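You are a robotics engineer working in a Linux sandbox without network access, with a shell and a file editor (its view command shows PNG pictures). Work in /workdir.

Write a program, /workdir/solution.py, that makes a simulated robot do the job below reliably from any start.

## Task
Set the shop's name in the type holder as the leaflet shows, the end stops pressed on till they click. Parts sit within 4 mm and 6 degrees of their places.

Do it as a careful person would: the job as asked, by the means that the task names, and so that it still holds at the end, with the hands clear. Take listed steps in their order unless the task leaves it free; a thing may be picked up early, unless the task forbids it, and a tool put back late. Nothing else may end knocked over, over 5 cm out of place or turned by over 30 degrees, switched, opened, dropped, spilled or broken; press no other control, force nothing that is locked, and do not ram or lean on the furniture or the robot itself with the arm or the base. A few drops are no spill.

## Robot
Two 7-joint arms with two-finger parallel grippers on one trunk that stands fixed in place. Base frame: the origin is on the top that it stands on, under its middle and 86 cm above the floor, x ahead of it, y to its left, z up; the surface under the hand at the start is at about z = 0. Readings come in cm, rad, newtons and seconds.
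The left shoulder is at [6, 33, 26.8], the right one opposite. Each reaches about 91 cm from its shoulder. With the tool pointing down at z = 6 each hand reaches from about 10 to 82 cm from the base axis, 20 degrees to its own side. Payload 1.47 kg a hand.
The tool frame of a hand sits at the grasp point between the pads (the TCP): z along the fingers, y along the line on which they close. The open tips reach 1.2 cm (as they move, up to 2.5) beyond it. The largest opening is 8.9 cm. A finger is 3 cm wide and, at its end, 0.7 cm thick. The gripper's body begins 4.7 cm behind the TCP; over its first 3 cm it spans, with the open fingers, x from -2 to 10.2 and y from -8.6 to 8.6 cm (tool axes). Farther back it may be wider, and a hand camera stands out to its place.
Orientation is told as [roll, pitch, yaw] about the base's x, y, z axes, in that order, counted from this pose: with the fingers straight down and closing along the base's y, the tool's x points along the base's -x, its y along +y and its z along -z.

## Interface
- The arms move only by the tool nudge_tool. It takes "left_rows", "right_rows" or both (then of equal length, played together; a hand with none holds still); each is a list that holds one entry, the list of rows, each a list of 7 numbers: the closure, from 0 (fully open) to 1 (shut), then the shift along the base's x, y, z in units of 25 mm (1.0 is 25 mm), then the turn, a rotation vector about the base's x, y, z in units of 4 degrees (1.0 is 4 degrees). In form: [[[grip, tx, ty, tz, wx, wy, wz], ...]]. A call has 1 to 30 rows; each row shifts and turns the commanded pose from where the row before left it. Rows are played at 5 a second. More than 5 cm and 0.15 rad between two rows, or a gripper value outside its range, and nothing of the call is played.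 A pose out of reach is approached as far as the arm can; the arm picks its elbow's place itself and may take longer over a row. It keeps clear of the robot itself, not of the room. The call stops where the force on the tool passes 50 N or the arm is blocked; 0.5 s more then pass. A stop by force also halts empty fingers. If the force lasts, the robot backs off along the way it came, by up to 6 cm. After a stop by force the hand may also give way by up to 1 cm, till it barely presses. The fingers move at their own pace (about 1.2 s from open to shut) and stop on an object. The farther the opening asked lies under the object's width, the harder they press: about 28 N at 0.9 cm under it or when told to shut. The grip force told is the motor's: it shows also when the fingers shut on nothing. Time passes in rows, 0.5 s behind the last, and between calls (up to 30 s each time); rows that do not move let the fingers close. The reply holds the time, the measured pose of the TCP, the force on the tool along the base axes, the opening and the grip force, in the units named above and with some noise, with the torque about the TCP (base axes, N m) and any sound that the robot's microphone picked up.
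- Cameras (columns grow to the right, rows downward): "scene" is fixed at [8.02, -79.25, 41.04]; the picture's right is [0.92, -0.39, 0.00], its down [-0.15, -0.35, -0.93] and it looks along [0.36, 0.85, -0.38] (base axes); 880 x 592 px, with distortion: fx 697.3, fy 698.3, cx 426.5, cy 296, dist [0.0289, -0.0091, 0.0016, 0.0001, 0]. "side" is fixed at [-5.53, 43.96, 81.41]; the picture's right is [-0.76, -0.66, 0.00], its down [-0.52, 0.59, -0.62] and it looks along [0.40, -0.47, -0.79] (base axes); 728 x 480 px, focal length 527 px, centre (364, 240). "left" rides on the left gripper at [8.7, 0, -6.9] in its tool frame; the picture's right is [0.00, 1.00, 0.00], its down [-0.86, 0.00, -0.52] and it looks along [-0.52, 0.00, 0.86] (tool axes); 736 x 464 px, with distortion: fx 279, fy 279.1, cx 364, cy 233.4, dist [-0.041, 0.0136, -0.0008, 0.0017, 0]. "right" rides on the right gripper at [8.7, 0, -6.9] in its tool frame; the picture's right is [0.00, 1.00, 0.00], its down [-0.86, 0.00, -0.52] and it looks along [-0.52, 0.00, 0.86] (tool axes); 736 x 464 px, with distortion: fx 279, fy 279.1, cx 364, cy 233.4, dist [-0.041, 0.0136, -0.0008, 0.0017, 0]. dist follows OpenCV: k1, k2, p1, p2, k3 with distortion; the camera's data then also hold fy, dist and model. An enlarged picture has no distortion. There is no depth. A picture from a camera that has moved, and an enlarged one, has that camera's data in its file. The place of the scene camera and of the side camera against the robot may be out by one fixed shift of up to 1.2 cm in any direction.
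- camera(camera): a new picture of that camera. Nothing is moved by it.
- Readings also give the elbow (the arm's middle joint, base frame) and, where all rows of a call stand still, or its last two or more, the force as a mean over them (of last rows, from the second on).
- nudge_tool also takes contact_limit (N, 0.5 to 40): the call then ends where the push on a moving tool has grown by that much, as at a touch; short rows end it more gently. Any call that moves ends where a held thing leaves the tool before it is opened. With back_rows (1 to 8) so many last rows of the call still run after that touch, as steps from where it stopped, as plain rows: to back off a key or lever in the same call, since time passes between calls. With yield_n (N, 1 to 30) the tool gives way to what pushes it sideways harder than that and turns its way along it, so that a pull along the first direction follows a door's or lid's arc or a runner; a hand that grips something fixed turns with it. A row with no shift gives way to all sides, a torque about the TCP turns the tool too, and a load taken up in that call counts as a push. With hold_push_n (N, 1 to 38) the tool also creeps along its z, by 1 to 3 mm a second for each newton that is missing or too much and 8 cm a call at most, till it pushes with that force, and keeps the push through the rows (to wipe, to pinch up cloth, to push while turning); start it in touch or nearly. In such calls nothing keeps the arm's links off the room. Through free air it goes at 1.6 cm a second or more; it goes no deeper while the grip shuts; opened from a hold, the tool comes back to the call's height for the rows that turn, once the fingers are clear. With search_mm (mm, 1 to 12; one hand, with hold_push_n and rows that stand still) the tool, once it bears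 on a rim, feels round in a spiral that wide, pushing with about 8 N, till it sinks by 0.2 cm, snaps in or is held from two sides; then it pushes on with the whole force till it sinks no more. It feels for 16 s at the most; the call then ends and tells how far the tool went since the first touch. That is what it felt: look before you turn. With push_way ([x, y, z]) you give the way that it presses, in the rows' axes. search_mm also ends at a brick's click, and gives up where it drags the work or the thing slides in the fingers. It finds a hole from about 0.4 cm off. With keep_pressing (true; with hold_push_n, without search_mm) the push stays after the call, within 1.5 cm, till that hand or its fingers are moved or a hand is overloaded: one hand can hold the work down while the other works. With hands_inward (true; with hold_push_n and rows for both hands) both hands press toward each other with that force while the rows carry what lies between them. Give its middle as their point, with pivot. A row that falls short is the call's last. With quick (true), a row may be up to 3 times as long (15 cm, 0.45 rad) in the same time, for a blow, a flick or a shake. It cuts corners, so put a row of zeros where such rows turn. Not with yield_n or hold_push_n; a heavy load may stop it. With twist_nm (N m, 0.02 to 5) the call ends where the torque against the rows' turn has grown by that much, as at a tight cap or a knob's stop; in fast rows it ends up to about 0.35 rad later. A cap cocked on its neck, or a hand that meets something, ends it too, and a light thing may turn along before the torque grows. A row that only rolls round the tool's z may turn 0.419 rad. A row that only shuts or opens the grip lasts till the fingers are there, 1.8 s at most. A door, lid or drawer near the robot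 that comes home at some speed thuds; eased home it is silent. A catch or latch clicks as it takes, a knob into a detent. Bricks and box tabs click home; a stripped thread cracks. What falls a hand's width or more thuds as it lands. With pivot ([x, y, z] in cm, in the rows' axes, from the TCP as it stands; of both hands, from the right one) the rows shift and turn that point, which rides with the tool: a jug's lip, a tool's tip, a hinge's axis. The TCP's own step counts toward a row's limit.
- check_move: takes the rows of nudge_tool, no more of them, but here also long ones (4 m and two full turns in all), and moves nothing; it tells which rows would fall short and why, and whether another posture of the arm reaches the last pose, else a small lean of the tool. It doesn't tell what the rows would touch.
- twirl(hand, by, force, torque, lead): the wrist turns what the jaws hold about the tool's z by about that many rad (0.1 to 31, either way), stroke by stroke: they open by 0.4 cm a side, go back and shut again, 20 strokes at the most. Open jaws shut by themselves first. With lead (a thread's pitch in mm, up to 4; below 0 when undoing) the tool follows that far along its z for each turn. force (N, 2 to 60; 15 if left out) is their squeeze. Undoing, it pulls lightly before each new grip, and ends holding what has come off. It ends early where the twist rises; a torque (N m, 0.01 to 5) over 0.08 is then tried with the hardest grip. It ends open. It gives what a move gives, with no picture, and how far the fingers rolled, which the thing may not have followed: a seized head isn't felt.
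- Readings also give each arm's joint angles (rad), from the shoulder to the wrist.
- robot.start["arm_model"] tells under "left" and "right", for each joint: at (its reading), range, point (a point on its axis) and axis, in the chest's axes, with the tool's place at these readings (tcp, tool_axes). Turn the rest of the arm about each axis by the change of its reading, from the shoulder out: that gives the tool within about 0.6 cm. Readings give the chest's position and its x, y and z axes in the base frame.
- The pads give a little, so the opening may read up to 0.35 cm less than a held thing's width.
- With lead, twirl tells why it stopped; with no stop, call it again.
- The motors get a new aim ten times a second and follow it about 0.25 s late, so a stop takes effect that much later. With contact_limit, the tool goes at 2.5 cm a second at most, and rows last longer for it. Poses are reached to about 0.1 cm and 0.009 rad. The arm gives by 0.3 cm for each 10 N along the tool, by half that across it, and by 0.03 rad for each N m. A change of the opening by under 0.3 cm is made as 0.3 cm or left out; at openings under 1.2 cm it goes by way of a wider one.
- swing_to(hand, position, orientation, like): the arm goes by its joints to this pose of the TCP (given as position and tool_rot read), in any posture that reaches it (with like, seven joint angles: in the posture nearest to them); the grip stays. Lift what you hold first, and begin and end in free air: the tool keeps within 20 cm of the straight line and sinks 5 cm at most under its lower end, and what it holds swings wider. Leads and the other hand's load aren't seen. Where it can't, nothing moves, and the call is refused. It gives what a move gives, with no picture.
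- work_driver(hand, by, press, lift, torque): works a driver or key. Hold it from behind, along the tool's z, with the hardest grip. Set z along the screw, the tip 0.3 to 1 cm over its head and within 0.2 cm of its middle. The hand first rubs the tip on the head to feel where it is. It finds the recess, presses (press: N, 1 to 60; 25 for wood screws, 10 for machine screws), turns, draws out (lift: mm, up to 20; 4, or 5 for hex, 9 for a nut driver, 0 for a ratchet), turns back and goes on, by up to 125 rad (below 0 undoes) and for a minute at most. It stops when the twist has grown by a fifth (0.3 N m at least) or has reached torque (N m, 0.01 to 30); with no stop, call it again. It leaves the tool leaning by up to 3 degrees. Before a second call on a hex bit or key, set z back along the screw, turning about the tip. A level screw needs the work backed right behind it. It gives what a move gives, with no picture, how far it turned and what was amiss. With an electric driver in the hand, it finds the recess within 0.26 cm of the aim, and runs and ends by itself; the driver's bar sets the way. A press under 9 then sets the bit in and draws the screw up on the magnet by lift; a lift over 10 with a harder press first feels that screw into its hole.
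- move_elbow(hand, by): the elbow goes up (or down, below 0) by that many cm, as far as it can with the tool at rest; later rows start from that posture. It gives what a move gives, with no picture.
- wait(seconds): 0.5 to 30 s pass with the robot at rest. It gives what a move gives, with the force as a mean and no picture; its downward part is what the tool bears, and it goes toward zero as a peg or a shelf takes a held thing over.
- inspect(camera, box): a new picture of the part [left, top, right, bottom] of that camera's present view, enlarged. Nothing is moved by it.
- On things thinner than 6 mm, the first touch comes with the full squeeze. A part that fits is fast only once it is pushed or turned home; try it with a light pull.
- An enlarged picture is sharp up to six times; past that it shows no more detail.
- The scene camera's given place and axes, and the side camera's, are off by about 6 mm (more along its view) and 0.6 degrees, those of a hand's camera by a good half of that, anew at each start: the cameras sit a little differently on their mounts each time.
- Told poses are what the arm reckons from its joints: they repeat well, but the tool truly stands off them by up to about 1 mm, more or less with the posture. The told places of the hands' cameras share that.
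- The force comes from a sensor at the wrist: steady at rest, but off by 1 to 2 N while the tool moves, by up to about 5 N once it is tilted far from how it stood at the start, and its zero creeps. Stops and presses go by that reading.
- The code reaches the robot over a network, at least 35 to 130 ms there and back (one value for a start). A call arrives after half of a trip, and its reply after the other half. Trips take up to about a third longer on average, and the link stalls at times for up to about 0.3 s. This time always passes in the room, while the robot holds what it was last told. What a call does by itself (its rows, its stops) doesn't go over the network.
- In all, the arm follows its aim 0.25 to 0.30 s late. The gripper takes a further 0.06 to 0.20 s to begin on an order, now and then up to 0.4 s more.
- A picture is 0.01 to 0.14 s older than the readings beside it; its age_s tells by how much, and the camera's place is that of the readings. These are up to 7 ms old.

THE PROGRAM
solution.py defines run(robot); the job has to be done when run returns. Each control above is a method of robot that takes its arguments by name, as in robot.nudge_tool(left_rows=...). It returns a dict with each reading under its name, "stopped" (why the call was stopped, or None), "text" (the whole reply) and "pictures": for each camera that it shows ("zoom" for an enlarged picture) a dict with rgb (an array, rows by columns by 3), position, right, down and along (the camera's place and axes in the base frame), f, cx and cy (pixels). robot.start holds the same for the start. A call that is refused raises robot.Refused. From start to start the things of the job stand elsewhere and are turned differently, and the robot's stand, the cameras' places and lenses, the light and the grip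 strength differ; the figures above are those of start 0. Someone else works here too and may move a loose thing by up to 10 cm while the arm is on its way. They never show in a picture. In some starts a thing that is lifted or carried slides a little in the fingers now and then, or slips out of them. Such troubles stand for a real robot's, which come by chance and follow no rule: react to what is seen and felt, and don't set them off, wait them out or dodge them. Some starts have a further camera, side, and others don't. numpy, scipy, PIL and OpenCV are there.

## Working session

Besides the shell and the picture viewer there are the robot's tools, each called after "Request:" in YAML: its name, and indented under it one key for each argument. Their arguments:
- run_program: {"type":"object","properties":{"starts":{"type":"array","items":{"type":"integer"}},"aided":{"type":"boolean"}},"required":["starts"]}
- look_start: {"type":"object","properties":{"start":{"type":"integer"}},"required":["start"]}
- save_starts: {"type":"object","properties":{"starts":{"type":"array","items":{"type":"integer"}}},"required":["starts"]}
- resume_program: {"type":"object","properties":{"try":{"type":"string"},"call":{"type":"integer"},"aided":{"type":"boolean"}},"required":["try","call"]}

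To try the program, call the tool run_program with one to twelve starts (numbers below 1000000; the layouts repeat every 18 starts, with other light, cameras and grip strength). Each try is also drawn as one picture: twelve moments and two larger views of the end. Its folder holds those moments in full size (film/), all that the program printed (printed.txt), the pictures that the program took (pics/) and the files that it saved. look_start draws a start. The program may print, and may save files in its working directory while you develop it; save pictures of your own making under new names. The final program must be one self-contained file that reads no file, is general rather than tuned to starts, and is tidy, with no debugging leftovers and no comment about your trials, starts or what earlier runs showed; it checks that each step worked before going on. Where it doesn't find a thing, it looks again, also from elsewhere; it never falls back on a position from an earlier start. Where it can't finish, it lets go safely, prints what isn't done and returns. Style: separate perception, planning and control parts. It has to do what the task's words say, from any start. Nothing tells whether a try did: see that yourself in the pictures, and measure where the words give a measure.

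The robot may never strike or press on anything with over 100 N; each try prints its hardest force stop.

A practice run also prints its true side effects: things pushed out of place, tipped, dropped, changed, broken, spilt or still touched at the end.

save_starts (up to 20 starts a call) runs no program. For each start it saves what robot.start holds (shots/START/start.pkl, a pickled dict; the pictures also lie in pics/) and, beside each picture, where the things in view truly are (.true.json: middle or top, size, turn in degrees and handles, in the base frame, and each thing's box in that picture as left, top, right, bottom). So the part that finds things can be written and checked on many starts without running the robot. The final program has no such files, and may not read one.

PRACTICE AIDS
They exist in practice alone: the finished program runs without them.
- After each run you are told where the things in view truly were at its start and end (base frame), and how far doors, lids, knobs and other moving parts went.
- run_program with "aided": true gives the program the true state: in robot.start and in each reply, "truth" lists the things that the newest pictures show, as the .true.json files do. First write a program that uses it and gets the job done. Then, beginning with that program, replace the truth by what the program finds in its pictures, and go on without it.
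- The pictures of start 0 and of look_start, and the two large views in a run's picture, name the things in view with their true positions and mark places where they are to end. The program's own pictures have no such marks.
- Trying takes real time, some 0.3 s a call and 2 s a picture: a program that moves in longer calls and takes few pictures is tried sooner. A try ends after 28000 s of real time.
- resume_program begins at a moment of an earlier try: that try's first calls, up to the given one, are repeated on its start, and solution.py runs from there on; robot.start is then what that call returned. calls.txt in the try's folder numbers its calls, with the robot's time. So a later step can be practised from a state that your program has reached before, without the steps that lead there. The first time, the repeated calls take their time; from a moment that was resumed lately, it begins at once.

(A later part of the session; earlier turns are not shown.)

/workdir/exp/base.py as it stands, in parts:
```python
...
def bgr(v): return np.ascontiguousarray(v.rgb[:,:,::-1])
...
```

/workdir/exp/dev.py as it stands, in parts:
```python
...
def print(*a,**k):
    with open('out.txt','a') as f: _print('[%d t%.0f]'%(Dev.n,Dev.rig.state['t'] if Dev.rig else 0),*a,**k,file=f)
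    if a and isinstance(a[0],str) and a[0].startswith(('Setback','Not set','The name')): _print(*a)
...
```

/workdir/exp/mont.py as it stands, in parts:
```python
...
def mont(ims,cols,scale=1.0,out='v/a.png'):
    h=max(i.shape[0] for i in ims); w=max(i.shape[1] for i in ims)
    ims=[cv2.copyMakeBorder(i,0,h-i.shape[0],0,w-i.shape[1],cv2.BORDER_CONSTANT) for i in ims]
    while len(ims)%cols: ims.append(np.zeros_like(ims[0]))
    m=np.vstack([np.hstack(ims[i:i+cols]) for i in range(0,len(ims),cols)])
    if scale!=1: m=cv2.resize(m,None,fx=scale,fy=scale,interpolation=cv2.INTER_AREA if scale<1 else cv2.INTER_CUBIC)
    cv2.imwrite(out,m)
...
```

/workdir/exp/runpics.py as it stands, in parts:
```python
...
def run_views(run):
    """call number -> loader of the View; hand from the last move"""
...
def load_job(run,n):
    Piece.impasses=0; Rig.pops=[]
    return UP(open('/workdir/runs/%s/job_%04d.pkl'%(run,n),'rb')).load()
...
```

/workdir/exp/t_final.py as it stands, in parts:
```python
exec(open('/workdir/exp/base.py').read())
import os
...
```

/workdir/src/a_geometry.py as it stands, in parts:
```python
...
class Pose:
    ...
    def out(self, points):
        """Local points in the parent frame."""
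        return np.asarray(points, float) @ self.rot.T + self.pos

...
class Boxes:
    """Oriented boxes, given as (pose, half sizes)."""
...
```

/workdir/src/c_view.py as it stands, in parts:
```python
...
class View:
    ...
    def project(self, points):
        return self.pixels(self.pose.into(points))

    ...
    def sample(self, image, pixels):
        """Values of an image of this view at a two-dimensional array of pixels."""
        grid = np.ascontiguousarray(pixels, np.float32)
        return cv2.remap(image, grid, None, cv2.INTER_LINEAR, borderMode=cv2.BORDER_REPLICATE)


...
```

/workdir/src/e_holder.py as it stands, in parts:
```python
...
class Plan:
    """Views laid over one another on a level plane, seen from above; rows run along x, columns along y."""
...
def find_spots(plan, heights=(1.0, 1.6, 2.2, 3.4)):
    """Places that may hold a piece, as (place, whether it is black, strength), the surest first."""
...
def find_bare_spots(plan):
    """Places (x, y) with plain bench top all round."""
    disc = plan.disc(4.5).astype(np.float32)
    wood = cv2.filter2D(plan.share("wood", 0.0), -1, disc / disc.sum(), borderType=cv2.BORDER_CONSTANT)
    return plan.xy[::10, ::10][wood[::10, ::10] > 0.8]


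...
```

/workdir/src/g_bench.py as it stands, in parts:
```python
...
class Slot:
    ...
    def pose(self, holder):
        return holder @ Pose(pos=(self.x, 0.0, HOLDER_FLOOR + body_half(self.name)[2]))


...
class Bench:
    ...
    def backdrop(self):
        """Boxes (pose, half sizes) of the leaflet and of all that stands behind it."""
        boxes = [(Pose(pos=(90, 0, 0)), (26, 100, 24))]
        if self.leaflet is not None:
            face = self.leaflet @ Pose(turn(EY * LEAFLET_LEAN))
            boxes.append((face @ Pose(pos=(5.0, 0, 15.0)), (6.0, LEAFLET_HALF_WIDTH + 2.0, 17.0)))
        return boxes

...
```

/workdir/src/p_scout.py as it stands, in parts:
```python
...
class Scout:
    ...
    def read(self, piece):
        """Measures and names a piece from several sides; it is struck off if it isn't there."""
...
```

Request:
run_program:
  starts: [110,111,112,113,114,115,116,117,128,133]
  aided: false

```text
start 110: the program ran to its end; ended at 1263 s after 657 calls; force stops 0; side effects: none; picture: runs/025_start110/film.png
truly, at the start (base frame, cm): type holder middle [18.8, -5.1, 1.7], turned 46.0 degrees; diamond type middle [12.7, 23.5, 1.2], turned -180.0 degrees; letter l type middle [11.1, -41.7, 0.7], turned 10.0 degrees; letter e type middle [17.7, 13.3, 2.2], turned 1.0 degrees; letter v type middle [21.9, 13.9, 2.2], turned 38.0 degrees; letter a type middle [28.7, -29.2, 1.1], turned 82.0 degrees; letter r type middle [21.4, 30.1, 2.2], turned -165.0 degrees; letter r type middle [14.5, -37.3, 2.4], turned 139.0 degrees; letter o type middle [14.7, 7.2, 1.1], turned -2.0 degrees; diamond type middle [26.8, -37.9, 1.2], turned 13.0 degrees; end stop middle [28.2, 18.7, 1.0], turned -100.0 degrees; end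 stop middle [12.8, -22.8, 1.0], turned 173.0 degrees; leaflet middle [53.2, 7.6, 13.3], turned -89.0 degrees; letter t type middle [22.8, 23.9, 2.2], turned -90.0 degrees; letter n type middle [22.7, -32.9, 2.2], turned -95.0 degrees; type tray middle [20.0, 21.2, 0.7], turned -90.0 degrees
truly, at the end (base frame, cm): type holder middle [18.8, -5.1, 1.7], turned 45.0 degrees; diamond type middle [14.1, -10.0, 3.4], turned -134.0 degrees; letter l type middle [15.1, -8.9, 3.4], turned 45.0 degrees; letter e type middle [16.1, -7.8, 3.4], turned 46.0 degrees; letter v type middle [17.4, -6.6, 3.4], turned 46.0 degrees; letter a type middle [18.7, -5.2, 3.4], turned 46.0 degrees; letter r type middle [21.2, -2.7, 3.4], turned 46.0 degrees; letter r type middle [20.0, -3.9, 3.4], turned 46.0 degrees; letter o type middle [22.5, -1.4, 3.4], turned -133.0 degrees; diamond type middle [23.6, -0.2, 3.4], turned 47.0 degrees; end stop middle [12.9, -11.1, 3.2], turned 45.0 degrees; end stop middle [24.8, 0.9, 3.2], turned 47.0 degrees; letter n type middle [22.7, -32.9, 2.2], turned -95.0 degrees; type board middle [20.2, -30.0, 0.7], turned -95.0 degrees; letter t type middle [22.8, 23.9, 2.2], turned -90.0 degrees; type tray middle [20.0, 21.2, 0.7], turned -90.0 degrees
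Setback: the diamond slipped out on the way.
The name is set and both end stops have clicked.

start 111: the program ran to its end; ended at 999 s after 538 calls; force stops 0; side effects: none; picture: runs/025_start111/film.png
truly, at the start (base frame, cm): type holder middle [27.6, -11.2, 1.7], turned -170.0 degrees; diamond type middle [32.3, 10.7, 1.2], turned -147.0 degrees; letter l type middle [20.2, -20.7, 1.2], turned -166.0 degrees; letter e type middle [27.5, 12.4, 2.2], turned -135.0 degrees; letter v type middle [17.0, 25.3, 0.9], turned -62.0 degrees; letter a type middle [19.3, -39.8, 1.0], turned 31.0 degrees; letter r type middle [19.9, 13.3, 2.4], turned -23.0 degrees; letter r type middle [27.2, -38.1, 2.4], turned 49.0 degrees; letter o type middle [17.4, 32.2, 1.5], turned 108.0 degrees; diamond type middle [23.4, -32.6, 2.3], turned 59.0 degrees; end stop middle [32.4, 30.2, 1.4], turned 84.0 degrees; end stop middle [32.0, -28.0, 2.2], turned -8.0 degrees; letter n type middle [30.5, -33.6, 2.2], turned -88.0 degrees; type board middle [27.7, -31.0, 0.7], turned -89.0 degrees; leaflet middle [59.6, 4.5, 13.3], turned -79.0 degrees; letter t type middle [27.8, 23.9, 2.2], turned -90.0 degrees
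truly, at the end (base frame, cm): type holder middle [27.6, -11.2, 1.7], turned -170.0 degrees; diamond type middle [20.9, -12.4, 3.4], turned -170.0 degrees; letter l type middle [32.8, -10.2, 3.4], turned -169.0 degrees; letter e type middle [31.4, -10.5, 3.4], turned -169.0 degrees; letter v type middle [29.7, -10.9, 3.4], turned -170.0 degrees; letter a type middle [27.8, -11.2, 3.4], turned -170.0 degrees; letter r type middle [25.9, -11.5, 3.4], turned -170.0 degrees; letter r type middle [24.3, -11.8, 3.4], turned -170.0 degrees; letter o type middle [22.4, -12.1, 3.4], turned 10.0 degrees; diamond type middle [34.3, -10.0, 3.4], turned 11.0 degrees; end stop middle [36.0, -9.7, 3.2], turned 10.0 degrees; end stop middle [19.3, -12.7, 3.2], turned 10.0 degrees; letter n type middle [30.5, -33.6, 2.2], turned -88.0 degrees; type board middle [27.7, -31.0, 0.7], turned -89.0 degrees; letter t type middle [27.8, 23.9, 2.2], turned -90.0 degrees; type tray middle [25.0, 21.2, 0.7], turned -90.0 degrees
Setback: the R isn't where it was seen.
The name is set and both end stops have clicked.

start 112: the program ran to its end; ended at 1113 s after 588 calls; force stops 0; side effects: none; picture: runs/025_start112/film.png
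truly, at the start (base frame, cm): type holder middle [24.8, 4.1, 1.7], turned 9.0 degrees; diamond type middle [11.2, 18.5, 1.1], turned 107.0 degrees; letter l type middle [28.5, -27.2, 0.7], turned -173.0 degrees; letter e type middle [12.9, 22.7, 1.2], turned -161.0 degrees; letter v type middle [22.1, 33.6, 2.2], turned -82.0 degrees; letter a type middle [28.6, -13.6, 1.0], turned 45.0 degrees; letter r type middle [28.7, 16.3, 1.1], turned 97.0 degrees; letter r type middle [13.4, -12.0, 1.1], turned 14.0 degrees; letter o type middle [29.3, 28.8, 1.0], turned 22.0 degrees; diamond type middle [22.0, -39.6, 0.6], turned 132.0 degrees; end stop middle [21.2, 16.7, 2.2], turned -112.0 degrees; end stop middle [12.4, -26.1, 1.4], turned 150.0 degrees; letter t type middle [23.1, 27.2, 2.2], turned -89.0 degrees; leaflet middle [56.8, -2.8, 13.3], turned -93.0 degrees; type tray middle [20.3, 24.5, 0.7], turned -89.0 degrees; letter n type middle [22.8, -28.9, 2.2], turned -90.0 degrees
truly, at the end (base frame, cm): type holder middle [24.8, 4.1, 1.7], turned 9.0 degrees; diamond type middle [31.6, 5.2, 3.4], turned 9.0 degrees; letter l type middle [19.6, 3.3, 3.4], turned 9.0 degrees; letter e type middle [21.1, 3.5, 3.4], turned 9.0 degrees; letter v type middle [22.7, 3.8, 3.4], turned 9.0 degrees; letter a type middle [24.7, 4.1, 3.4], turned 9.0 degrees; letter r type middle [26.5, 4.4, 3.4], turned 9.0 degrees; letter r type middle [28.2, 4.7, 3.4], turned 9.0 degrees; letter o type middle [30.0, 4.9, 3.4], turned -171.0 degrees; diamond type middle [18.2, 3.1, 3.4], turned 9.0 degrees; end stop middle [33.2, 5.4, 3.2], turned -171.0 degrees; end stop middle [16.4, 2.8, 3.2], turned -171.0 degrees; letter n type middle [22.8, -28.9, 2.2], turned -90.0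 degrees; letter t type middle [23.1, 27.2, 2.2], turned -89.0 degrees; type board middle [20.0, -26.2, 0.7], turned -90.0 degrees; type tray middle [20.3, 24.5, 0.7], turned -89.0 degrees
truly, parts that move: maker stamp slides from 0 (shut) to 16 (open) mm: -0 at the start, -0 to -0 on the way, -0 at the end
The name is set and both end stops have clicked.

start 113: the program ran to its end; ended at 1406 s after 734 calls; force stops 0; side effects: none; picture: runs/025_start113/film.png
truly, at the start (base frame, cm): type holder middle [23.3, -5.5, 1.7], turned -15.0 degrees; diamond type middle [31.3, 9.7, 0.6], turned 145.0 degrees; letter l type middle [24.2, -36.2, 2.3], turned 130.0 degrees; letter e type middle [18.1, 32.7, 0.8], turned -164.0 degrees; letter v type middle [16.0, 16.0, 0.9], turned -111.0 degrees; letter a type middle [32.6, -22.6, 1.6], turned 43.0 degrees; letter r type middle [24.7, 27.3, 2.3], turned -170.0 degrees; letter r type middle [19.7, -37.8, 2.4], turned -61.0 degrees; letter o type middle [32.7, 17.2, 1.0], turned -30.0 degrees; diamond type middle [29.7, -38.0, 2.2], turned -18.0 degrees; end stop middle [21.4, 15.7, 2.0], turned -97.0 degrees; end stop middle [16.9, -24.4, 1.0], turned 167.0 degrees; leaflet middle [58.6, -8.2, 13.3], turned -97.0 degrees; letter t type middle [28.3, 25.7, 2.2], turned -97.0 degrees; type tray middle [25.2, 23.3, 0.7], turned -98.0 degrees; letter n type middle [28.0, -31.4, 2.2], turned -89.0 degrees
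truly, at the end (base frame, cm): type holder middle [23.3, -5.5, 1.7], turned -16.0 degrees; diamond type middle [16.8, -3.7, 3.4], turned -16.0 degrees; letter l type middle [18.2, -4.1, 3.4], turned -16.0 degrees; letter e type middle [19.6, -4.5, 3.4], turned -16.0 degrees; letter v type middle [21.3, -4.9, 3.4], turned -16.0 degrees; letter a type middle [23.2, -5.4, 3.4], turned -15.0 degrees; letter r type middle [25.0, -6.0, 3.4], turned -15.0 degrees; letter r type middle [26.6, -6.4, 3.4], turned -15.0 degrees; letter o type middle [28.4, -6.9, 3.4], turned -15.0 degrees; diamond type middle [29.9, -7.3, 3.4], turned 165.0 degrees; end stop middle [31.5, -7.7, 3.2], turned 165.0 degrees; end stop middle [15.1, -3.2, 3.2], turned 164.0 degrees; letter n type middle [27.9, -31.4, 2.2], turned -89.0 degrees; type board middle [25.1, -28.7, 0.7], turned -89.0 degrees; letter t type middle [28.3, 25.6, 2.2], turned -97.0 degrees; type tray middle [25.2, 23.3, 0.7], turned -98.0 degrees
Setback: the R slipped out on the way.
Setback: the A slipped out.
The name is set and both end stops have clicked.

start 114: the program ran to its end; ended at 1515 s after 861 calls; force stops 0; side effects: none; picture: runs/025_start114/film.png
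truly, at the start (base frame, cm): type holder middle [28.7, -5.6, 1.7], turned 21.0 degrees; diamond type middle [32.5, 29.8, 1.2], turned -2.0 degrees; letter l type middle [33.4, -27.8, 1.1], turned 61.0 degrees; letter e type middle [23.5, 18.4, 2.2], turned 16.0 degrees; letter v type middle [15.9, 33.5, 0.9], turned 2.0 degrees; letter a type middle [27.1, -21.3, 2.3], turned -63.0 degrees; letter r type middle [20.2, 14.0, 1.2], turned -90.0 degrees; letter r type middle [34.0, -21.6, 0.9], turned 45.0 degrees; letter o type middle [27.0, 22.6, 2.2], turned 7.0 degrees; diamond type middle [15.3, -37.3, 0.6], turned 95.0 degrees; end stop middle [20.5, 22.9, 2.0], turned 172.0 degrees; end stop middle [17.7, -19.4, 1.0], turned 50.0 degrees; leaflet middle [56.5, -7.7, 13.3], turned -91.0 degrees; letter t type middle [27.2, 29.3, 2.2], turned -88.0 degrees; type tray middle [24.5, 26.5, 0.7], turned -88.0 degrees; letter n type middle [27.1, -33.2, 2.2], turned -97.0 degrees
truly, at the end (base frame, cm): type holder middle [28.7, -5.5, 1.7], turned 21.0 degrees; diamond type middle [35.0, -3.0, 3.4], turned -159.0 degrees; letter l type middle [23.8, -7.4, 3.4], turned 22.0 degrees; letter e type middle [25.2, -7.0, 3.4], turned 22.0 degrees; letter v type middle [26.7, -6.3, 3.4], turned 22.0 degrees; letter a type middle [28.5, -5.6, 3.4], turned 22.0 degrees; letter r type middle [31.9, -4.3, 3.4], turned 22.0 degrees; letter r type middle [30.3, -4.9, 3.4], turned 22.0 degrees; letter o type middle [33.6, -3.6, 3.4], turned -159.0 degrees; diamond type middle [22.4, -8.0, 3.4], turned 24.0 degrees; end stop middle [36.6, -2.4, 3.2], turned -159.0 degrees; end stop middle [20.8, -8.7, 3.2], turned 22.0 degrees; letter n type middle [27.1, -33.2, 2.2],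 turned -97.0 degrees; letter t type middle [27.2, 29.3, 2.2], turned -88.0 degrees; type board middle [24.7, -30.2, 0.7], turned -97.0 degrees; type tray middle [24.5, 26.5, 0.7], turned -88.0 degrees
Setback: the fingers didn't get round the end stop.
Setback: the fingers didn't get round the V.
Setback: the fingers didn't get round the V.
Setback: the fingers didn't get round the V.
Setback: the fingers didn't get round the V.
Setback: the fingers didn't get round the V.
Setback: no way was found to the V.
Setback: no way was found to take the V.
Setback: the fingers didn't get round the diamond.
The name is set and both end stops have clicked.

start 115: the program ran to its end; ended at 1050 s after 526 calls; force stops 0; side effects: none; picture: runs/025_start115/film.png
truly, at the start (base frame, cm): type holder middle [33.7, -17.3, 1.7], turned -172.0 degrees; diamond type middle [35.6, 14.2, 1.2], turned 156.0 degrees; letter l type middle [32.4, -48.0, 2.4], turned -48.0 degrees; letter e type middle [29.3, 17.3, 2.3], turned -108.0 degrees; letter v type middle [38.3, 5.7, 0.9], turned -179.0 degrees; letter a type middle [23.1, -40.9, 1.1], turned -97.0 degrees; letter r type middle [21.2, 0.8, 1.1], turned 71.0 degrees; letter r type middle [36.1, -45.8, 2.2], turned 164.0 degrees; letter o type middle [32.7, 1.4, 2.2], turned -175.0 degrees; diamond type middle [35.2, -31.2, 2.4], turned 137.0 degrees; end stop middle [23.1, 16.0, 2.2], turned 54.0 degrees; end stop middle [31.0, -32.0, 2.2], turned -6.0 degrees; letter t type middle [31.4, 12.4, 2.2], turned -84.0 degrees; type tray middle [28.9, 9.4, 0.7], turned -84.0 degrees; letter n type middle [34.3, -41.5, 2.2], turned -83.0 degrees; type board middle [31.2, -39.2, 0.7], turned -83.0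 degrees
truly, at the end (base frame, cm): type holder middle [33.7, -17.3, 1.7], turned -173.0 degrees; diamond type middle [26.9, -18.1, 3.4], turned 7.0 degrees; letter l type middle [38.9, -16.6, 3.4], turned -173.0 degrees; letter e type middle [37.5, -16.8, 3.4], turned -173.0 degrees; letter v type middle [35.8, -17.0, 3.4], turned -173.0 degrees; letter a type middle [33.8, -17.2, 3.4], turned -173.0 degrees; letter r type middle [32.0, -17.5, 3.4], turned -173.0 degrees; letter r type middle [30.3, -17.7, 3.4], turned -173.0 degrees; letter o type middle [28.5, -18.0, 3.4], turned -173.0 degrees; diamond type middle [40.2, -16.4, 3.4], turned -172.0 degrees; end stop middle [25.3, -18.4, 3.2], turned 7.0 degrees; end stop middle [42.1, -16.2, 3.2], turned 9.0 degrees; letter n type middle [34.3, -41.5, 2.2], turned -83.0 degrees; type board middle [31.2, -39.2, 0.7], turned -83.0 degrees
Setback: the end stop stands a quarter turn from how it looked.
Setback: the fingers didn't get round the L.
The name is set and both end stops have clicked.

start 116: the program ran to its end; ended at 973 s after 522 calls; force stops 0; side effects: none; picture: runs/025_start116/film.png
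truly, at the start (base frame, cm): type holder middle [22.5, 0.7, 1.7], turned -163.0 degrees; diamond type middle [17.0, 37.8, 1.1], turned -101.0 degrees; letter l type middle [29.4, -14.0, 2.2], turned -176.0 degrees; letter e type middle [18.1, 20.5, 0.8], turned -123.0 degrees; letter v type middle [24.3, 20.6, 2.3], turned 138.0 degrees; letter a type middle [25.7, -19.4, 2.4], turned 40.0 degrees; letter r type middle [30.0, 25.4, 2.3], turned 21.0 degrees; letter r type middle [16.8, -26.0, 0.9], turned -158.0 degrees; letter o type middle [20.8, 30.0, 2.3], turned -88.0 degrees; diamond type middle [19.2, -10.0, 1.5], turned -19.0 degrees; end stop middle [33.7, 31.7, 1.0], turned 121.0 degrees; end stop middle [23.9, -30.5, 2.0], turned -50.0 degrees; leaflet middle [62.4, 12.4, 13.3], turned -98.0 degrees; letter t type middle [28.3, 31.4, 2.2], turned -90.0 degrees; type tray middle [25.5, 28.6, 0.7], turned -90.0 degrees; clutch bag middle [87.0, 0.0, 2.1], turned 90.0 degrees
truly, at the end (base frame, cm): type holder middle [22.5, 0.7, 1.7], turned -163.0 degrees; diamond type middle [29.0, 2.7, 3.4], turned 17.0 degrees; letter l type middle [27.5, 2.2, 3.4], turned -163.0 degrees; letter e type middle [26.1, 1.8, 3.4], turned -163.0 degrees; letter v type middle [24.5, 1.3, 3.4], turned -163.0 degrees; letter a type middle [22.6, 0.8, 3.4], turned -163.0 degrees; letter r type middle [19.2, -0.3, 3.4], turned -163.0 degrees; letter r type middle [20.8, 0.2, 3.4], turned -163.0 degrees; letter o type middle [17.4, -0.8, 3.4], turned 17.0 degrees; diamond type middle [15.9, -1.3, 3.4], turned 17.0 degrees; end stop middle [30.6, 3.2, 3.2], turned 17.0 degrees; end stop middle [14.4, -1.8, 3.2], turned 17.0 degrees; letter t type middle [28.3, 31.4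, 2.2], turned -90.0 degrees; type tray middle [25.5, 28.6, 0.7], turned -90.0 degrees; letter n type middle [28.2, -24.9, 2.2], turned -87.0 degrees; type board middle [25.3, -22.4, 0.7], turned -86.0 degrees
The name is set and both end stops have clicked.

start 117: the program ran to its end; ended at 977 s after 499 calls; force stops 0; side effects: none; picture: runs/025_start117/film.png
truly, at the start (base frame, cm): type holder middle [33.2, 4.8, 1.7], turned 127.0 degrees; diamond type middle [33.5, 44.8, 0.6], turned 88.0 degrees; letter l type middle [30.5, -13.2, 2.3], turned -156.0 degrees; letter e type middle [37.4, 21.2, 1.2], turned -21.0 degrees; letter v type middle [21.0, 35.7, 0.9], turned -32.0 degrees; letter a type middle [38.9, -34.1, 1.0], turned 143.0 degrees; letter r type middle [32.5, 23.9, 2.2], turned 39.0 degrees; letter r type middle [33.0, -30.1, 2.2], turned -95.0 degrees; letter o type middle [27.1, 40.1, 2.2], turned -172.0 degrees; diamond type middle [21.8, -28.5, 0.6], turned -169.0 degrees; end stop middle [33.2, 38.7, 2.0], turned -5.0 degrees; end stop middle [23.2, -24.1, 1.4], turned -132.0 degrees; letter t type middle [32.8, 33.9, 2.2], turned -90.0 degrees; type tray middle [30.0, 31.2, 0.7], turned -90.0 degrees; letter n type middle [33.4, -24.8, 2.2], turned -95.0 degrees; type board middle [30.9, -21.8, 0.7], turned -95.0 degrees
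truly, at the end (base frame, cm): type holder middle [33.1, 4.7, 1.7], turned 126.0 degrees; diamond type middle [29.0, 10.2, 3.4], turned 126.0 degrees; letter l type middle [36.3, 0.5, 3.4], turned 126.0 degrees; letter e type middle [35.4, 1.7, 3.4], turned 126.0 degrees; letter v type middle [34.3, 3.0, 3.4], turned 126.0 degrees; letter a type middle [33.2, 4.6, 3.4], turned 126.0 degrees; letter r type middle [31.1, 7.5, 3.4], turned 126.0 degrees; letter r type middle [32.1, 6.1, 3.4], turned 126.0 degrees; letter o type middle [30.0, 8.9, 3.4], turned 126.0 degrees; diamond type middle [37.1, -0.7, 3.4], turned 125.0 degrees; end stop middle [28.1, 11.5, 3.2], turned -54.0 degrees; end stop middle [38.1, -2.1, 3.2], turned -54.0 degrees; letter t type middle [32.8, 33.9, 2.2], turned -90.0 degrees; type tray middle [30.0, 31.2, 0.7], turned -90.0 degrees; letter n type middle [33.4, -24.8, 2.2], turned -95.0 degrees; type board middle [30.9, -21.8, 0.7], turned -95.0 degrees
Setback: the end stop stands a quarter turn from how it looked.
The name is set and both end stops have clicked.

start 128: the program ran to its end; ended at 1088 s after 581 calls; force stops 0; side effects: none; picture: runs/025_start128/film.png
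truly, at the start (base frame, cm): type holder middle [18.8, -5.1, 1.7], turned 46.0 degrees; diamond type middle [12.7, 23.5, 1.2], turned -180.0 degrees; letter l type middle [11.1, -41.7, 0.7], turned 10.0 degrees; letter e type middle [17.7, 13.3, 2.2], turned 0.0 degrees; letter v type middle [21.9, 13.9, 2.2], turned 38.0 degrees; letter a type middle [28.7, -29.2, 1.1], turned 82.0 degrees; letter r type middle [21.4, 30.1, 2.2], turned -165.0 degrees; letter r type middle [14.5, -37.3, 2.4], turned 139.0 degrees; letter o type middle [14.7, 7.2, 1.1], turned -2.0 degrees; diamond type middle [26.7, -37.9, 1.2], turned 13.0 degrees; end stop middle [28.2, 18.7, 1.0], turned -100.0 degrees; end stop middle [12.8, -22.8, 1.0], turned 173.0 degrees; leaflet middle [53.2, 7.6, 13.3], turned -90.0 degrees; letter t type middle [22.8, 23.9, 2.2], turned -90.0 degrees; letter n type middle [22.7, -32.9, 2.2], turned -95.0 degrees; type tray middle [20.0, 21.2, 0.7], turned -90.0 degrees
truly, at the end (base frame, cm): type holder middle [18.8, -5.1, 1.7], turned 45.0 degrees; diamond type middle [23.6, -0.3, 3.4], turned 46.0 degrees; letter l type middle [15.0, -8.8, 3.4], turned 45.0 degrees; letter e type middle [16.1, -7.8, 3.4], turned 45.0 degrees; letter v type middle [17.2, -6.5, 3.4], turned 46.0 degrees; letter a type middle [18.7, -5.2, 3.4], turned 46.0 degrees; letter r type middle [21.2, -2.6, 3.4], turned 46.0 degrees; letter r type middle [20.0, -3.9, 3.4], turned 46.0 degrees; letter o type middle [22.5, -1.4, 3.4], turned 46.0 degrees; diamond type middle [14.0, -9.8, 3.4], turned 46.0 degrees; end stop middle [12.8, -11.1, 3.2], turned 45.0 degrees; end stop middle [24.8, 0.9, 3.2], turned 47.0 degrees; letter n type middle [22.7, -32.9, 2.2], turned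 -95.0 degrees; type board middle [20.2, -30.0, 0.7], turned -95.0 degrees; letter t type middle [22.8, 23.9, 2.2], turned -90.0 degrees; type tray middle [20.0, 21.2, 0.7], turned -90.0 degrees
Setback: the fingers didn't get round the end stop.
The name is set and both end stops have clicked.

start 133: the program ran to its end; ended at 1628 s after 869 calls; force stops 0; side effects: none; picture: runs/025_start133/film.png
truly, at the start (base frame, cm): type holder middle [33.7, -17.3, 1.7], turned -172.0 degrees; diamond type middle [35.6, 14.2, 1.2], turned 156.0 degrees; letter l type middle [32.4, -48.0, 2.4], turned -48.0 degrees; letter e type middle [29.3, 17.3, 2.3], turned -108.0 degrees; letter v type middle [38.3, 5.7, 0.9], turned -179.0 degrees; letter a type middle [23.1, -40.9, 1.1], turned -97.0 degrees; letter r type middle [21.2, 0.8, 1.1], turned 71.0 degrees; letter r type middle [36.1, -45.8, 2.2], turned 164.0 degrees; letter o type middle [32.7, 1.4, 2.2], turned -175.0 degrees; diamond type middle [35.2, -31.2, 2.4], turned 137.0 degrees; end stop middle [23.1, 16.0, 2.2], turned 54.0 degrees; end stop middle [31.0, -32.0, 2.2], turned -6.0 degrees; letter n type middle [34.3, -41.5, 2.2], turned -83.0 degrees; type board middle [31.2, -39.2, 0.7], turned -83.0 degrees; leaflet middle [64.5, -20.0, 13.3], turned -90.0 degrees; letter t type middle [31.4, 12.4, 2.2], turned -84.0 degrees
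truly, at the end (base frame, cm): type holder middle [33.7, -17.3, 1.7], turned -172.0 degrees; diamond type middle [26.9, -18.2, 3.4], turned -172.0 degrees; letter l type middle [43.9, -63.6, 1.1], turned 34.0 degrees; letter e type middle [37.5, -16.8, 3.4], turned -172.0 degrees; letter v type middle [35.8, -17.0, 3.4], turned -172.0 degrees; letter a type middle [33.8, -17.3, 3.4], turned -172.0 degrees; letter r type middle [32.0, -17.5, 3.4], turned -172.0 degrees; letter r type middle [30.3, -17.8, 3.4], turned -172.0 degrees; letter o type middle [28.5, -18.0, 3.4], turned -172.0 degrees; diamond type middle [35.2, -31.2, 2.4], turned 137.0 degrees; end stop middle [25.3, -18.4, 3.2], turned 8.0 degrees; end stop middle [42.1, -16.2, 3.2], turned 10.0 degrees; letter n type middle [34.3, -41.5, 2.2], turned -83.0 degrees; type board middle [31.2, -39.2, 0.7], turned -83.0 degrees
Setback: the end stop slipped out.
Setback: the R slipped out on the way.
Setback: the A slipped out on the way.
Setback: the fingers didn't get round the A.
Setback: the L slipped out on the way.
Not set: L, diamond.
```

```bash
cd /workdir
python3 - <<'E'
import json,os
d='/workdir/runs/025_start133/'
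C=[l.split() for l in open(d+'calls.txt')]
files=sorted((f for f in os.listdir(d+'pics') if f.endswith('.json') and not f.startswith('000') and 'true' not in f),key=lambda f:int(f.split('_')[0]))
pc=[c for c in C if c[-1] in('inspect','camera')]
F={c[0]:f for c,f in zip(pc,files)}
cams=[int(c[0]) for c in C if c[-1]=='camera']
st=[n for k,n in enumerate(cams) if k==0 or n-cams[k-1]>8]; print(st)
n=st[-5]
for c in C[n-16:n+1]:
    print(*c, [round(v,1) for v in json.load(open(d+'pics/'+F[c[0]]))['position']] if c[0] in F else '', F.get(c[0],''))
E
```

```text
[42, 196, 374, 476, 528, 669, 704, 768, 822]
513 959.1 s nudge_tool  
514 961.1 s swing_to  
515 961.2 s inspect [31.1, -32.9, 15.3] 570_zoom.json
516 962.9 s nudge_tool  
517 966.7 s nudge_tool  
518 968.4 s nudge_tool  
519 970.0 s nudge_tool  
520 972.0 s nudge_tool  
521 974.0 s nudge_tool  
522 979.0 s swing_to  
523 979.1 s inspect [36.8, -53.4, 17.7] 579_zoom.json
524 981.8 s swing_to  
525 981.9 s inspect [52.9, -34.1, 17.7] 581_zoom.json
526 985.8 s swing_to  
527 987.5 s swing_to  
528 987.6 s camera [27.0, 48.9, 33.0] 584_left.json
529 989.6 s swing_to  
```

View /workdir/runs/025_start133/film.png

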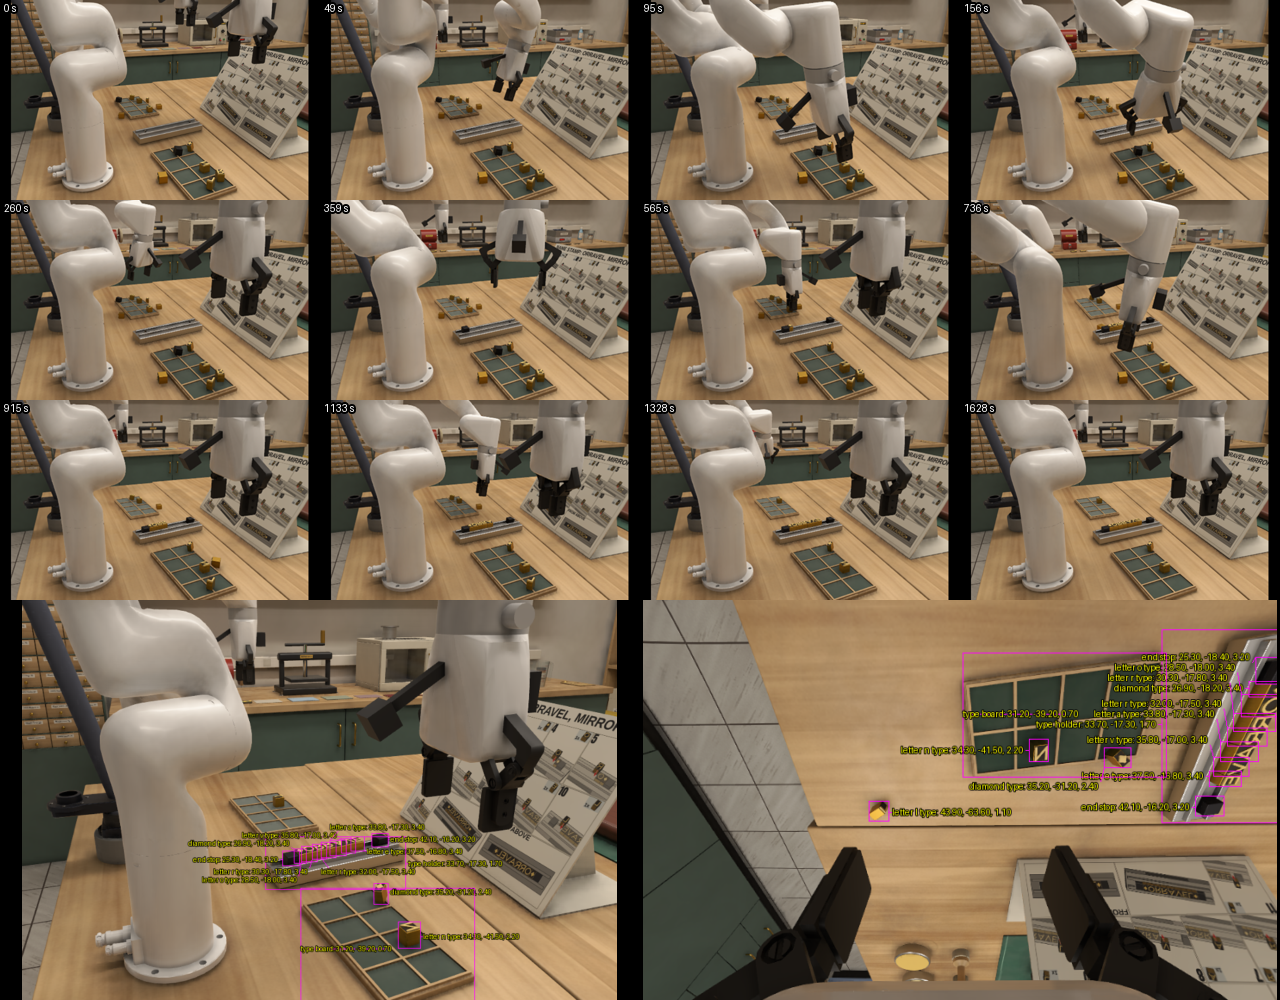

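```bash
cd /workdir && cat > exp/calls.py <<'E'
import json,os,sys
def calls(run):
    d='/workdir/runs/%s/'%run
    C=[l.split() for l in open(d+'calls.txt')]
    files=sorted((f for f in os.listdir(d+'pics') if f.endswith('.json') and not f.startswith('000') and 'true' not in f),key=lambda f:int(f.split('_')[0]))
    F={c[0]:d+'pics/'+f for c,f in zip([c for c in C if c[-1] in('inspect','camera')],files)}
    return C,F
if __name__=='__main__':
    C,F=calls(sys.argv[1])
    print(' | '.join('%s %s %s%s'%(c[0],c[1],c[-1][:5],' '+str([round(v) for v in json.load(open(F[c[0]]))['position']]) if c[0] in F else '') for c in C[int(sys.argv[2])-1:int(sys.argv[3])]))
E
python3 exp/calls.py 025_start133 650 670; python3 - <<'E'
import sys; sys.path.insert(0,'/workdir/exp')
from calls import *; from mont import mont; import cv2,numpy as np
C,F=calls('025_start114')
# pictures taken close over (15.9,33.5)
sel=[]
for n,f in F.items():
    j=json.load(open(f)); p=np.array(j['position'])
    if 'zoom' in f and np.linalg.norm(p-[15.9,33.5,1])<19.5: sel.append((int(n),np.round(p,1).tolist(),np.round(j['along'],2).tolist(),f))
for s in sel: print(s[:3])
ims=[]
for s in sel[:9]:
    im=cv2.resize(cv2.imread(s[3][:-4]+'png'),None,fx=.55,fy=.55); cv2.putText(im,str(s[0]),(10,25),0,.8,(255,255,0),2); ims.append(im)
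mont(ims,3)
E
```

```text
650 1228.2 nudge | 651 1231.1 nudge | 652 1232.3 nudge | 653 1234.3 nudge | 654 1234.5 inspe [30, -18, 18] | 655 1237.4 nudge | 656 1240.7 swing | 657 1244.1 swing | 658 1247.3 swing | 659 1247.4 inspe [40, -56, 12] | 660 1249.1 nudge | 661 1252.7 nudge | 662 1254.3 nudge | 663 1256.4 nudge | 664 1259.5 swing | 665 1261.1 nudge | 666 1263.0 nudge | 667 1267.4 swing | 668 1269.9 swing | 669 1270.1 camer [27, 43, 33] | 670 1272.5 swing
(108, [24.9, 38.7, 16.4], [0.46, -0.45, -0.77])
(150, [12.1, 24.0, 16.9], [0.51, -0.07, -0.86])
(460, [16.5, 33.5, 20.2], [-0.23, 0.06, -0.97])
(492, [16.4, 33.6, 20.1], [-0.22, 0.07, -0.97])
(513, [16.4, 33.2, 20.2], [-0.21, 0.08, -0.97])
```

View /workdir/v/a.png

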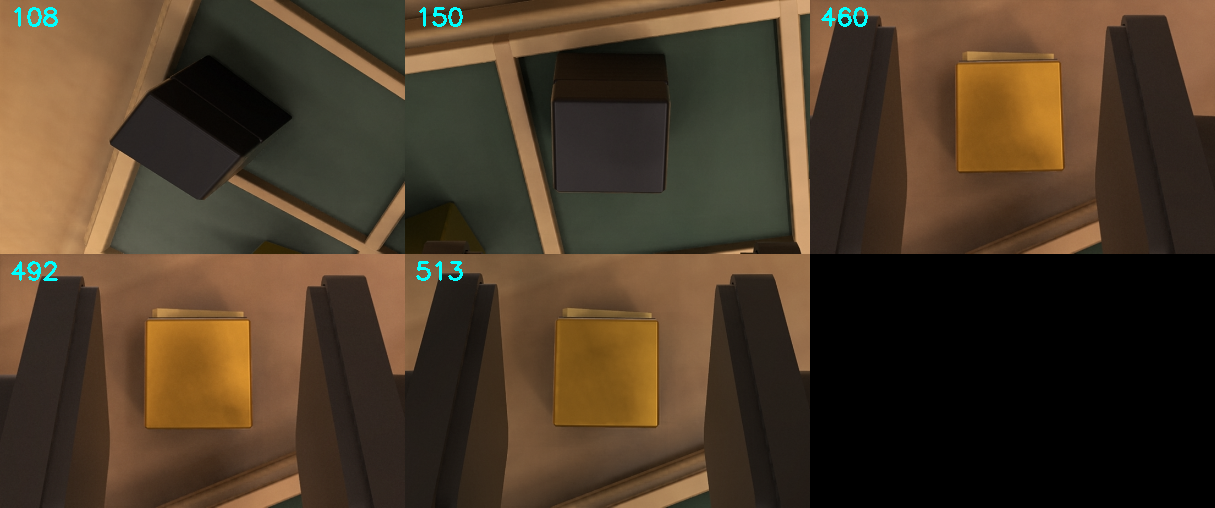

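```bash
cd /workdir && cat exp/t_slips.py | head -20; cat > exp/t_wide.py <<'E'
exec(open('/workdir/exp/runpics.py').read())
ims=[]
for d in sorted(glob.glob('runs/021_start*')+glob.glob('runs/018*')+glob.glob('runs/023_start1*')):
    run=d[5:]; n=int(sorted(glob.glob(d+'/job_*.pkl'))[0][-8:-4]); job=load_job(run,n); b=job.bench
    get,L,err=run_views(run)
    calls=[int(l.split()[0]) for l in open(d+'/calls.txt') if l.split()[-1]=='camera' and int(l.split()[0])<45][:8]
    views=[get(n) for n in calls]; t=time.time()
    plan=Plan(views,(-8,62),(-78,78),Boxes(b.backdrop()),[])
    bare=find_bare_spots(plan); hull=cv2.convexHull(bare.astype(np.float32))
    ins=lambda p:cv2.pointPolygonTest(hull,(float(p[0]),float(p[1])),True)
    spots=find_spots(plan)
    false=[(np.round(p[:2]).astype(int).tolist(),round(float(s),1)) for p,k,s in spots if ins(p)>-1.5 and min(np.linalg.norm(q.pose.pos[:2]-p[:2]) for q in b.pieces)>4]
    print(run,'%.0fs'%(time.time()-t),'x %.0f..%.0f y %.0f..%.0f'%(bare[:,0].min(),bare[:,0].max(),bare[:,1].min(),bare[:,1].max()),'true inside by %.1f'%min(ins(p.pose.pos) for p in b.pieces),len(spots),'false',false)
    pts=np.dstack([plan.xy,np.zeros(plan.xy.shape[:2])])
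    im=(sum(w[...,None]*v.sample(bgr(v),v.project(pts)) for v,w in zip(views,plan.weights))/(plan.seen[...,None]+.02)).astype(np.uint8)
    cv2.polylines(im,[((hull[:,0]-plan.origin)/plan.CELL)[:,::-1].astype(np.int32)],True,(0,0,255),2)
    ims.append(cv2.resize(im[::-1,::-1],None,fx=.55,fy=.55,interpolation=cv2.INTER_AREA))
mont(ims,3)
E
python3 exp/t_wide.py
```

```text
exec(open('/workdir/exp/base.py').read())
import re
for f in sorted(sum((glob.glob('/workdir/runs/%s/out.txt'%p) for p in sys.argv[1:]),[])):
    L=open(f).read().split('\n'); H=None; pend=None; last=None
    for i,l in enumerate(L):
        if m:=re.search(r'HOLDER \(array\(\[(.*)\]\), (\S+)\)',l): p=np.array(m[1].split(','),float); H=flat_pose(p[0],p[1],math.radians(float(m[2])))
        if m:=re.search(r'MOVE (.+?) (left|right) \[(.*?)\] up \[(.*?)\] -> (\w+)',l):
            if pend: print(f[14:26],pend,'| next',m[1],'in holder frame',H.into(np.array(m[3].split(),float)).round(1),'moved %.1f'%np.linalg.norm(np.array(m[3].split(),float)-last)); pend=None
            last=np.array(m[3].split(),float); kind=m[5]; n0=int(l.split()[0][1:])
        if m:=re.search(r'Setback: the (.+) slipped out(.*)',l): pend='%s %s%s %s +%d'%(l.split()[0],m[1],m[2],kind,int(l.split()[0][1:])-n0)
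018_start2 2s x -4..58 y -62..52 true inside by 15.3 29 false []
018_start3 1s x -4..58 y -60..52 true inside by 19.8 30 false []
018_start4 2s x -4..58 y -58..58 true inside by 15.4 30 false []
018_start5 1s x -4..58 y -60..52 true inside by 19.4 29 false []
018_start6 1s x -4..58 y -56..56 true inside by 18.6 30 false []
018_start7 1s x -4..58 y -70..44 true inside by 15.4 28 false []
021_start10 1s x -4..58 y -60..52 true inside by 18.5 29 false []
021_start11 1s x -4..58 y -56..56 true inside by 17.5 30 false []
021_start12 1s x -4..58 y -66..48 true inside by 15.8 30 false []
021_start13 1s x -4..58 y -12..52 true inside by -31.8 22 false []
021_start14 1s x -4..58 y -56..56 true inside by 15.5 30 false []
021_start15 1s x -4..58 y -56..56 true inside by 17.6 30 false []
021_start16 1s x -4..58 y -56..56 true inside by 17.5 30 false []
021_start17 1s x -4..58 y -56..56 true inside by 16.6 30 false []
021_start8 1s x -4..58 y -52..62 true inside by 20.7 30 false []
021_start9 1s x -4..58 y -52..60 true inside by 15.3 30 false []
023_start18 1s x -4..58 y -56..56 true inside by 20.6 30 false []
023_start19 1s x -4..58 y -56..56 true inside by 16.0 30 false []
```

View /workdir/v/a.png

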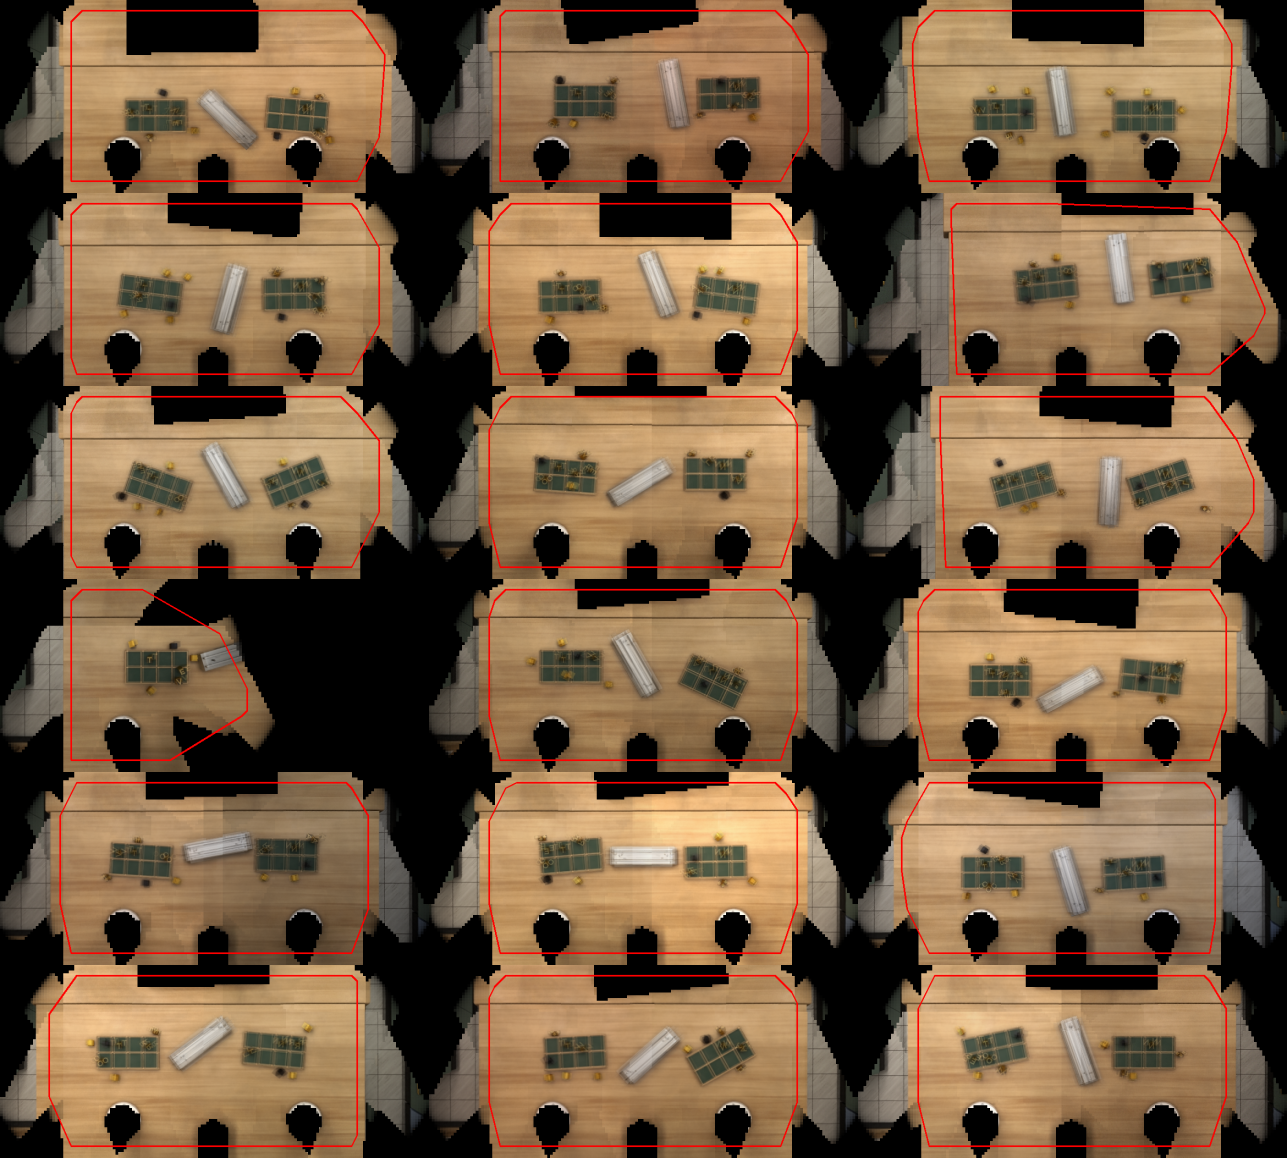

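```bash
cd /workdir && cat > exp/t_routes.py <<'E'
exec(open('/workdir/exp/runpics.py').read())
rows=[];st=[]
for d in sorted(glob.glob('runs/02[123]_start*')+glob.glob('runs/018*')):
    L=open(d+'/out.txt').read().split('\n'); path=[]; last=None
    for l in L:
        if m:=re.search(r'-> stage \[(.*?)\]',l): st.append(np.array(m[1].split(),float))
        if m:=re.match(r'\[(\d+) t\d+\]\s+(swing|nudge) ([lr]) .*?\[(.*?)\] F .* op (\S+) (\S+)',l):
            p=np.array(m[4].split(),float); loaded=float(m[6])>15 and float(m[5])>1
            if m[2]=='swing' and loaded: path=(path or [last])+[p]
            elif path:
                P=np.array(path); a,b=P[0,:2],P[-1,:2]; t=np.clip((P[:,:2]-a)@(b-a)/((b-a)@(b-a)+1e-9),0,1)
                rows.append((len(P)-1,np.linalg.norm(P[:,:2]-a-t[:,None]*(b-a),axis=1).max(),P[:,2].max(),np.abs(P[:,1]).max(),P[:,0].min())); path=[]
            last=p
R=np.array(rows); print(len(R),'carries; with vias',(R[:,0]>1).sum())
for k,n in enumerate(('legs','astray','top z','max |y|','min x')): print(n,np.percentile(R[:,k],[0,5,50,90,95,99,100]).round(1))
st=np.array(st); print('stage |y|',np.percentile(np.abs(st[:,1]),[50,75,90,95,100]),'x',np.percentile(st[:,0],[0,5,50,90,100]))
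E
python3 exp/t_routes.py; python3 exp/t_slips.py '021*' '023*' | awk '{print $NF}' | sort -n | tr '\n' ' '
```

```text
575 carries; with vias 235
legs [ 1.  1.  1.  4.  5.  6. 18.]
astray [ 0.   0.   0.  14.3 20.8 26.9 79.2]
top z [ 8.3  8.7 11.2 14.3 17.5 19.9 24.2]
max |y| [ 0.8  6.3 25.3 49.4 53.4 58.2 86.9]
min x [-49.6  14.5  24.7  35.9  41.9  45.9  46. ]
stage |y| [28. 45. 50. 56. 58.] x [18. 20. 34. 46. 50.]
0.0 0.4 0.6 1.0 1.1 1.6 2.2 2.8 3.0 4.3 10.0 10.8 13.4 15.4 18.2 21.6 23.9 24.5 25.4 25.9 27.5 28.4 29.5 30.3 30.7 30.7 31.4 37.0 41.7 45.2 54.0 58.2 59.4 63.0 63.2 67.4 80.2 84.0 
```

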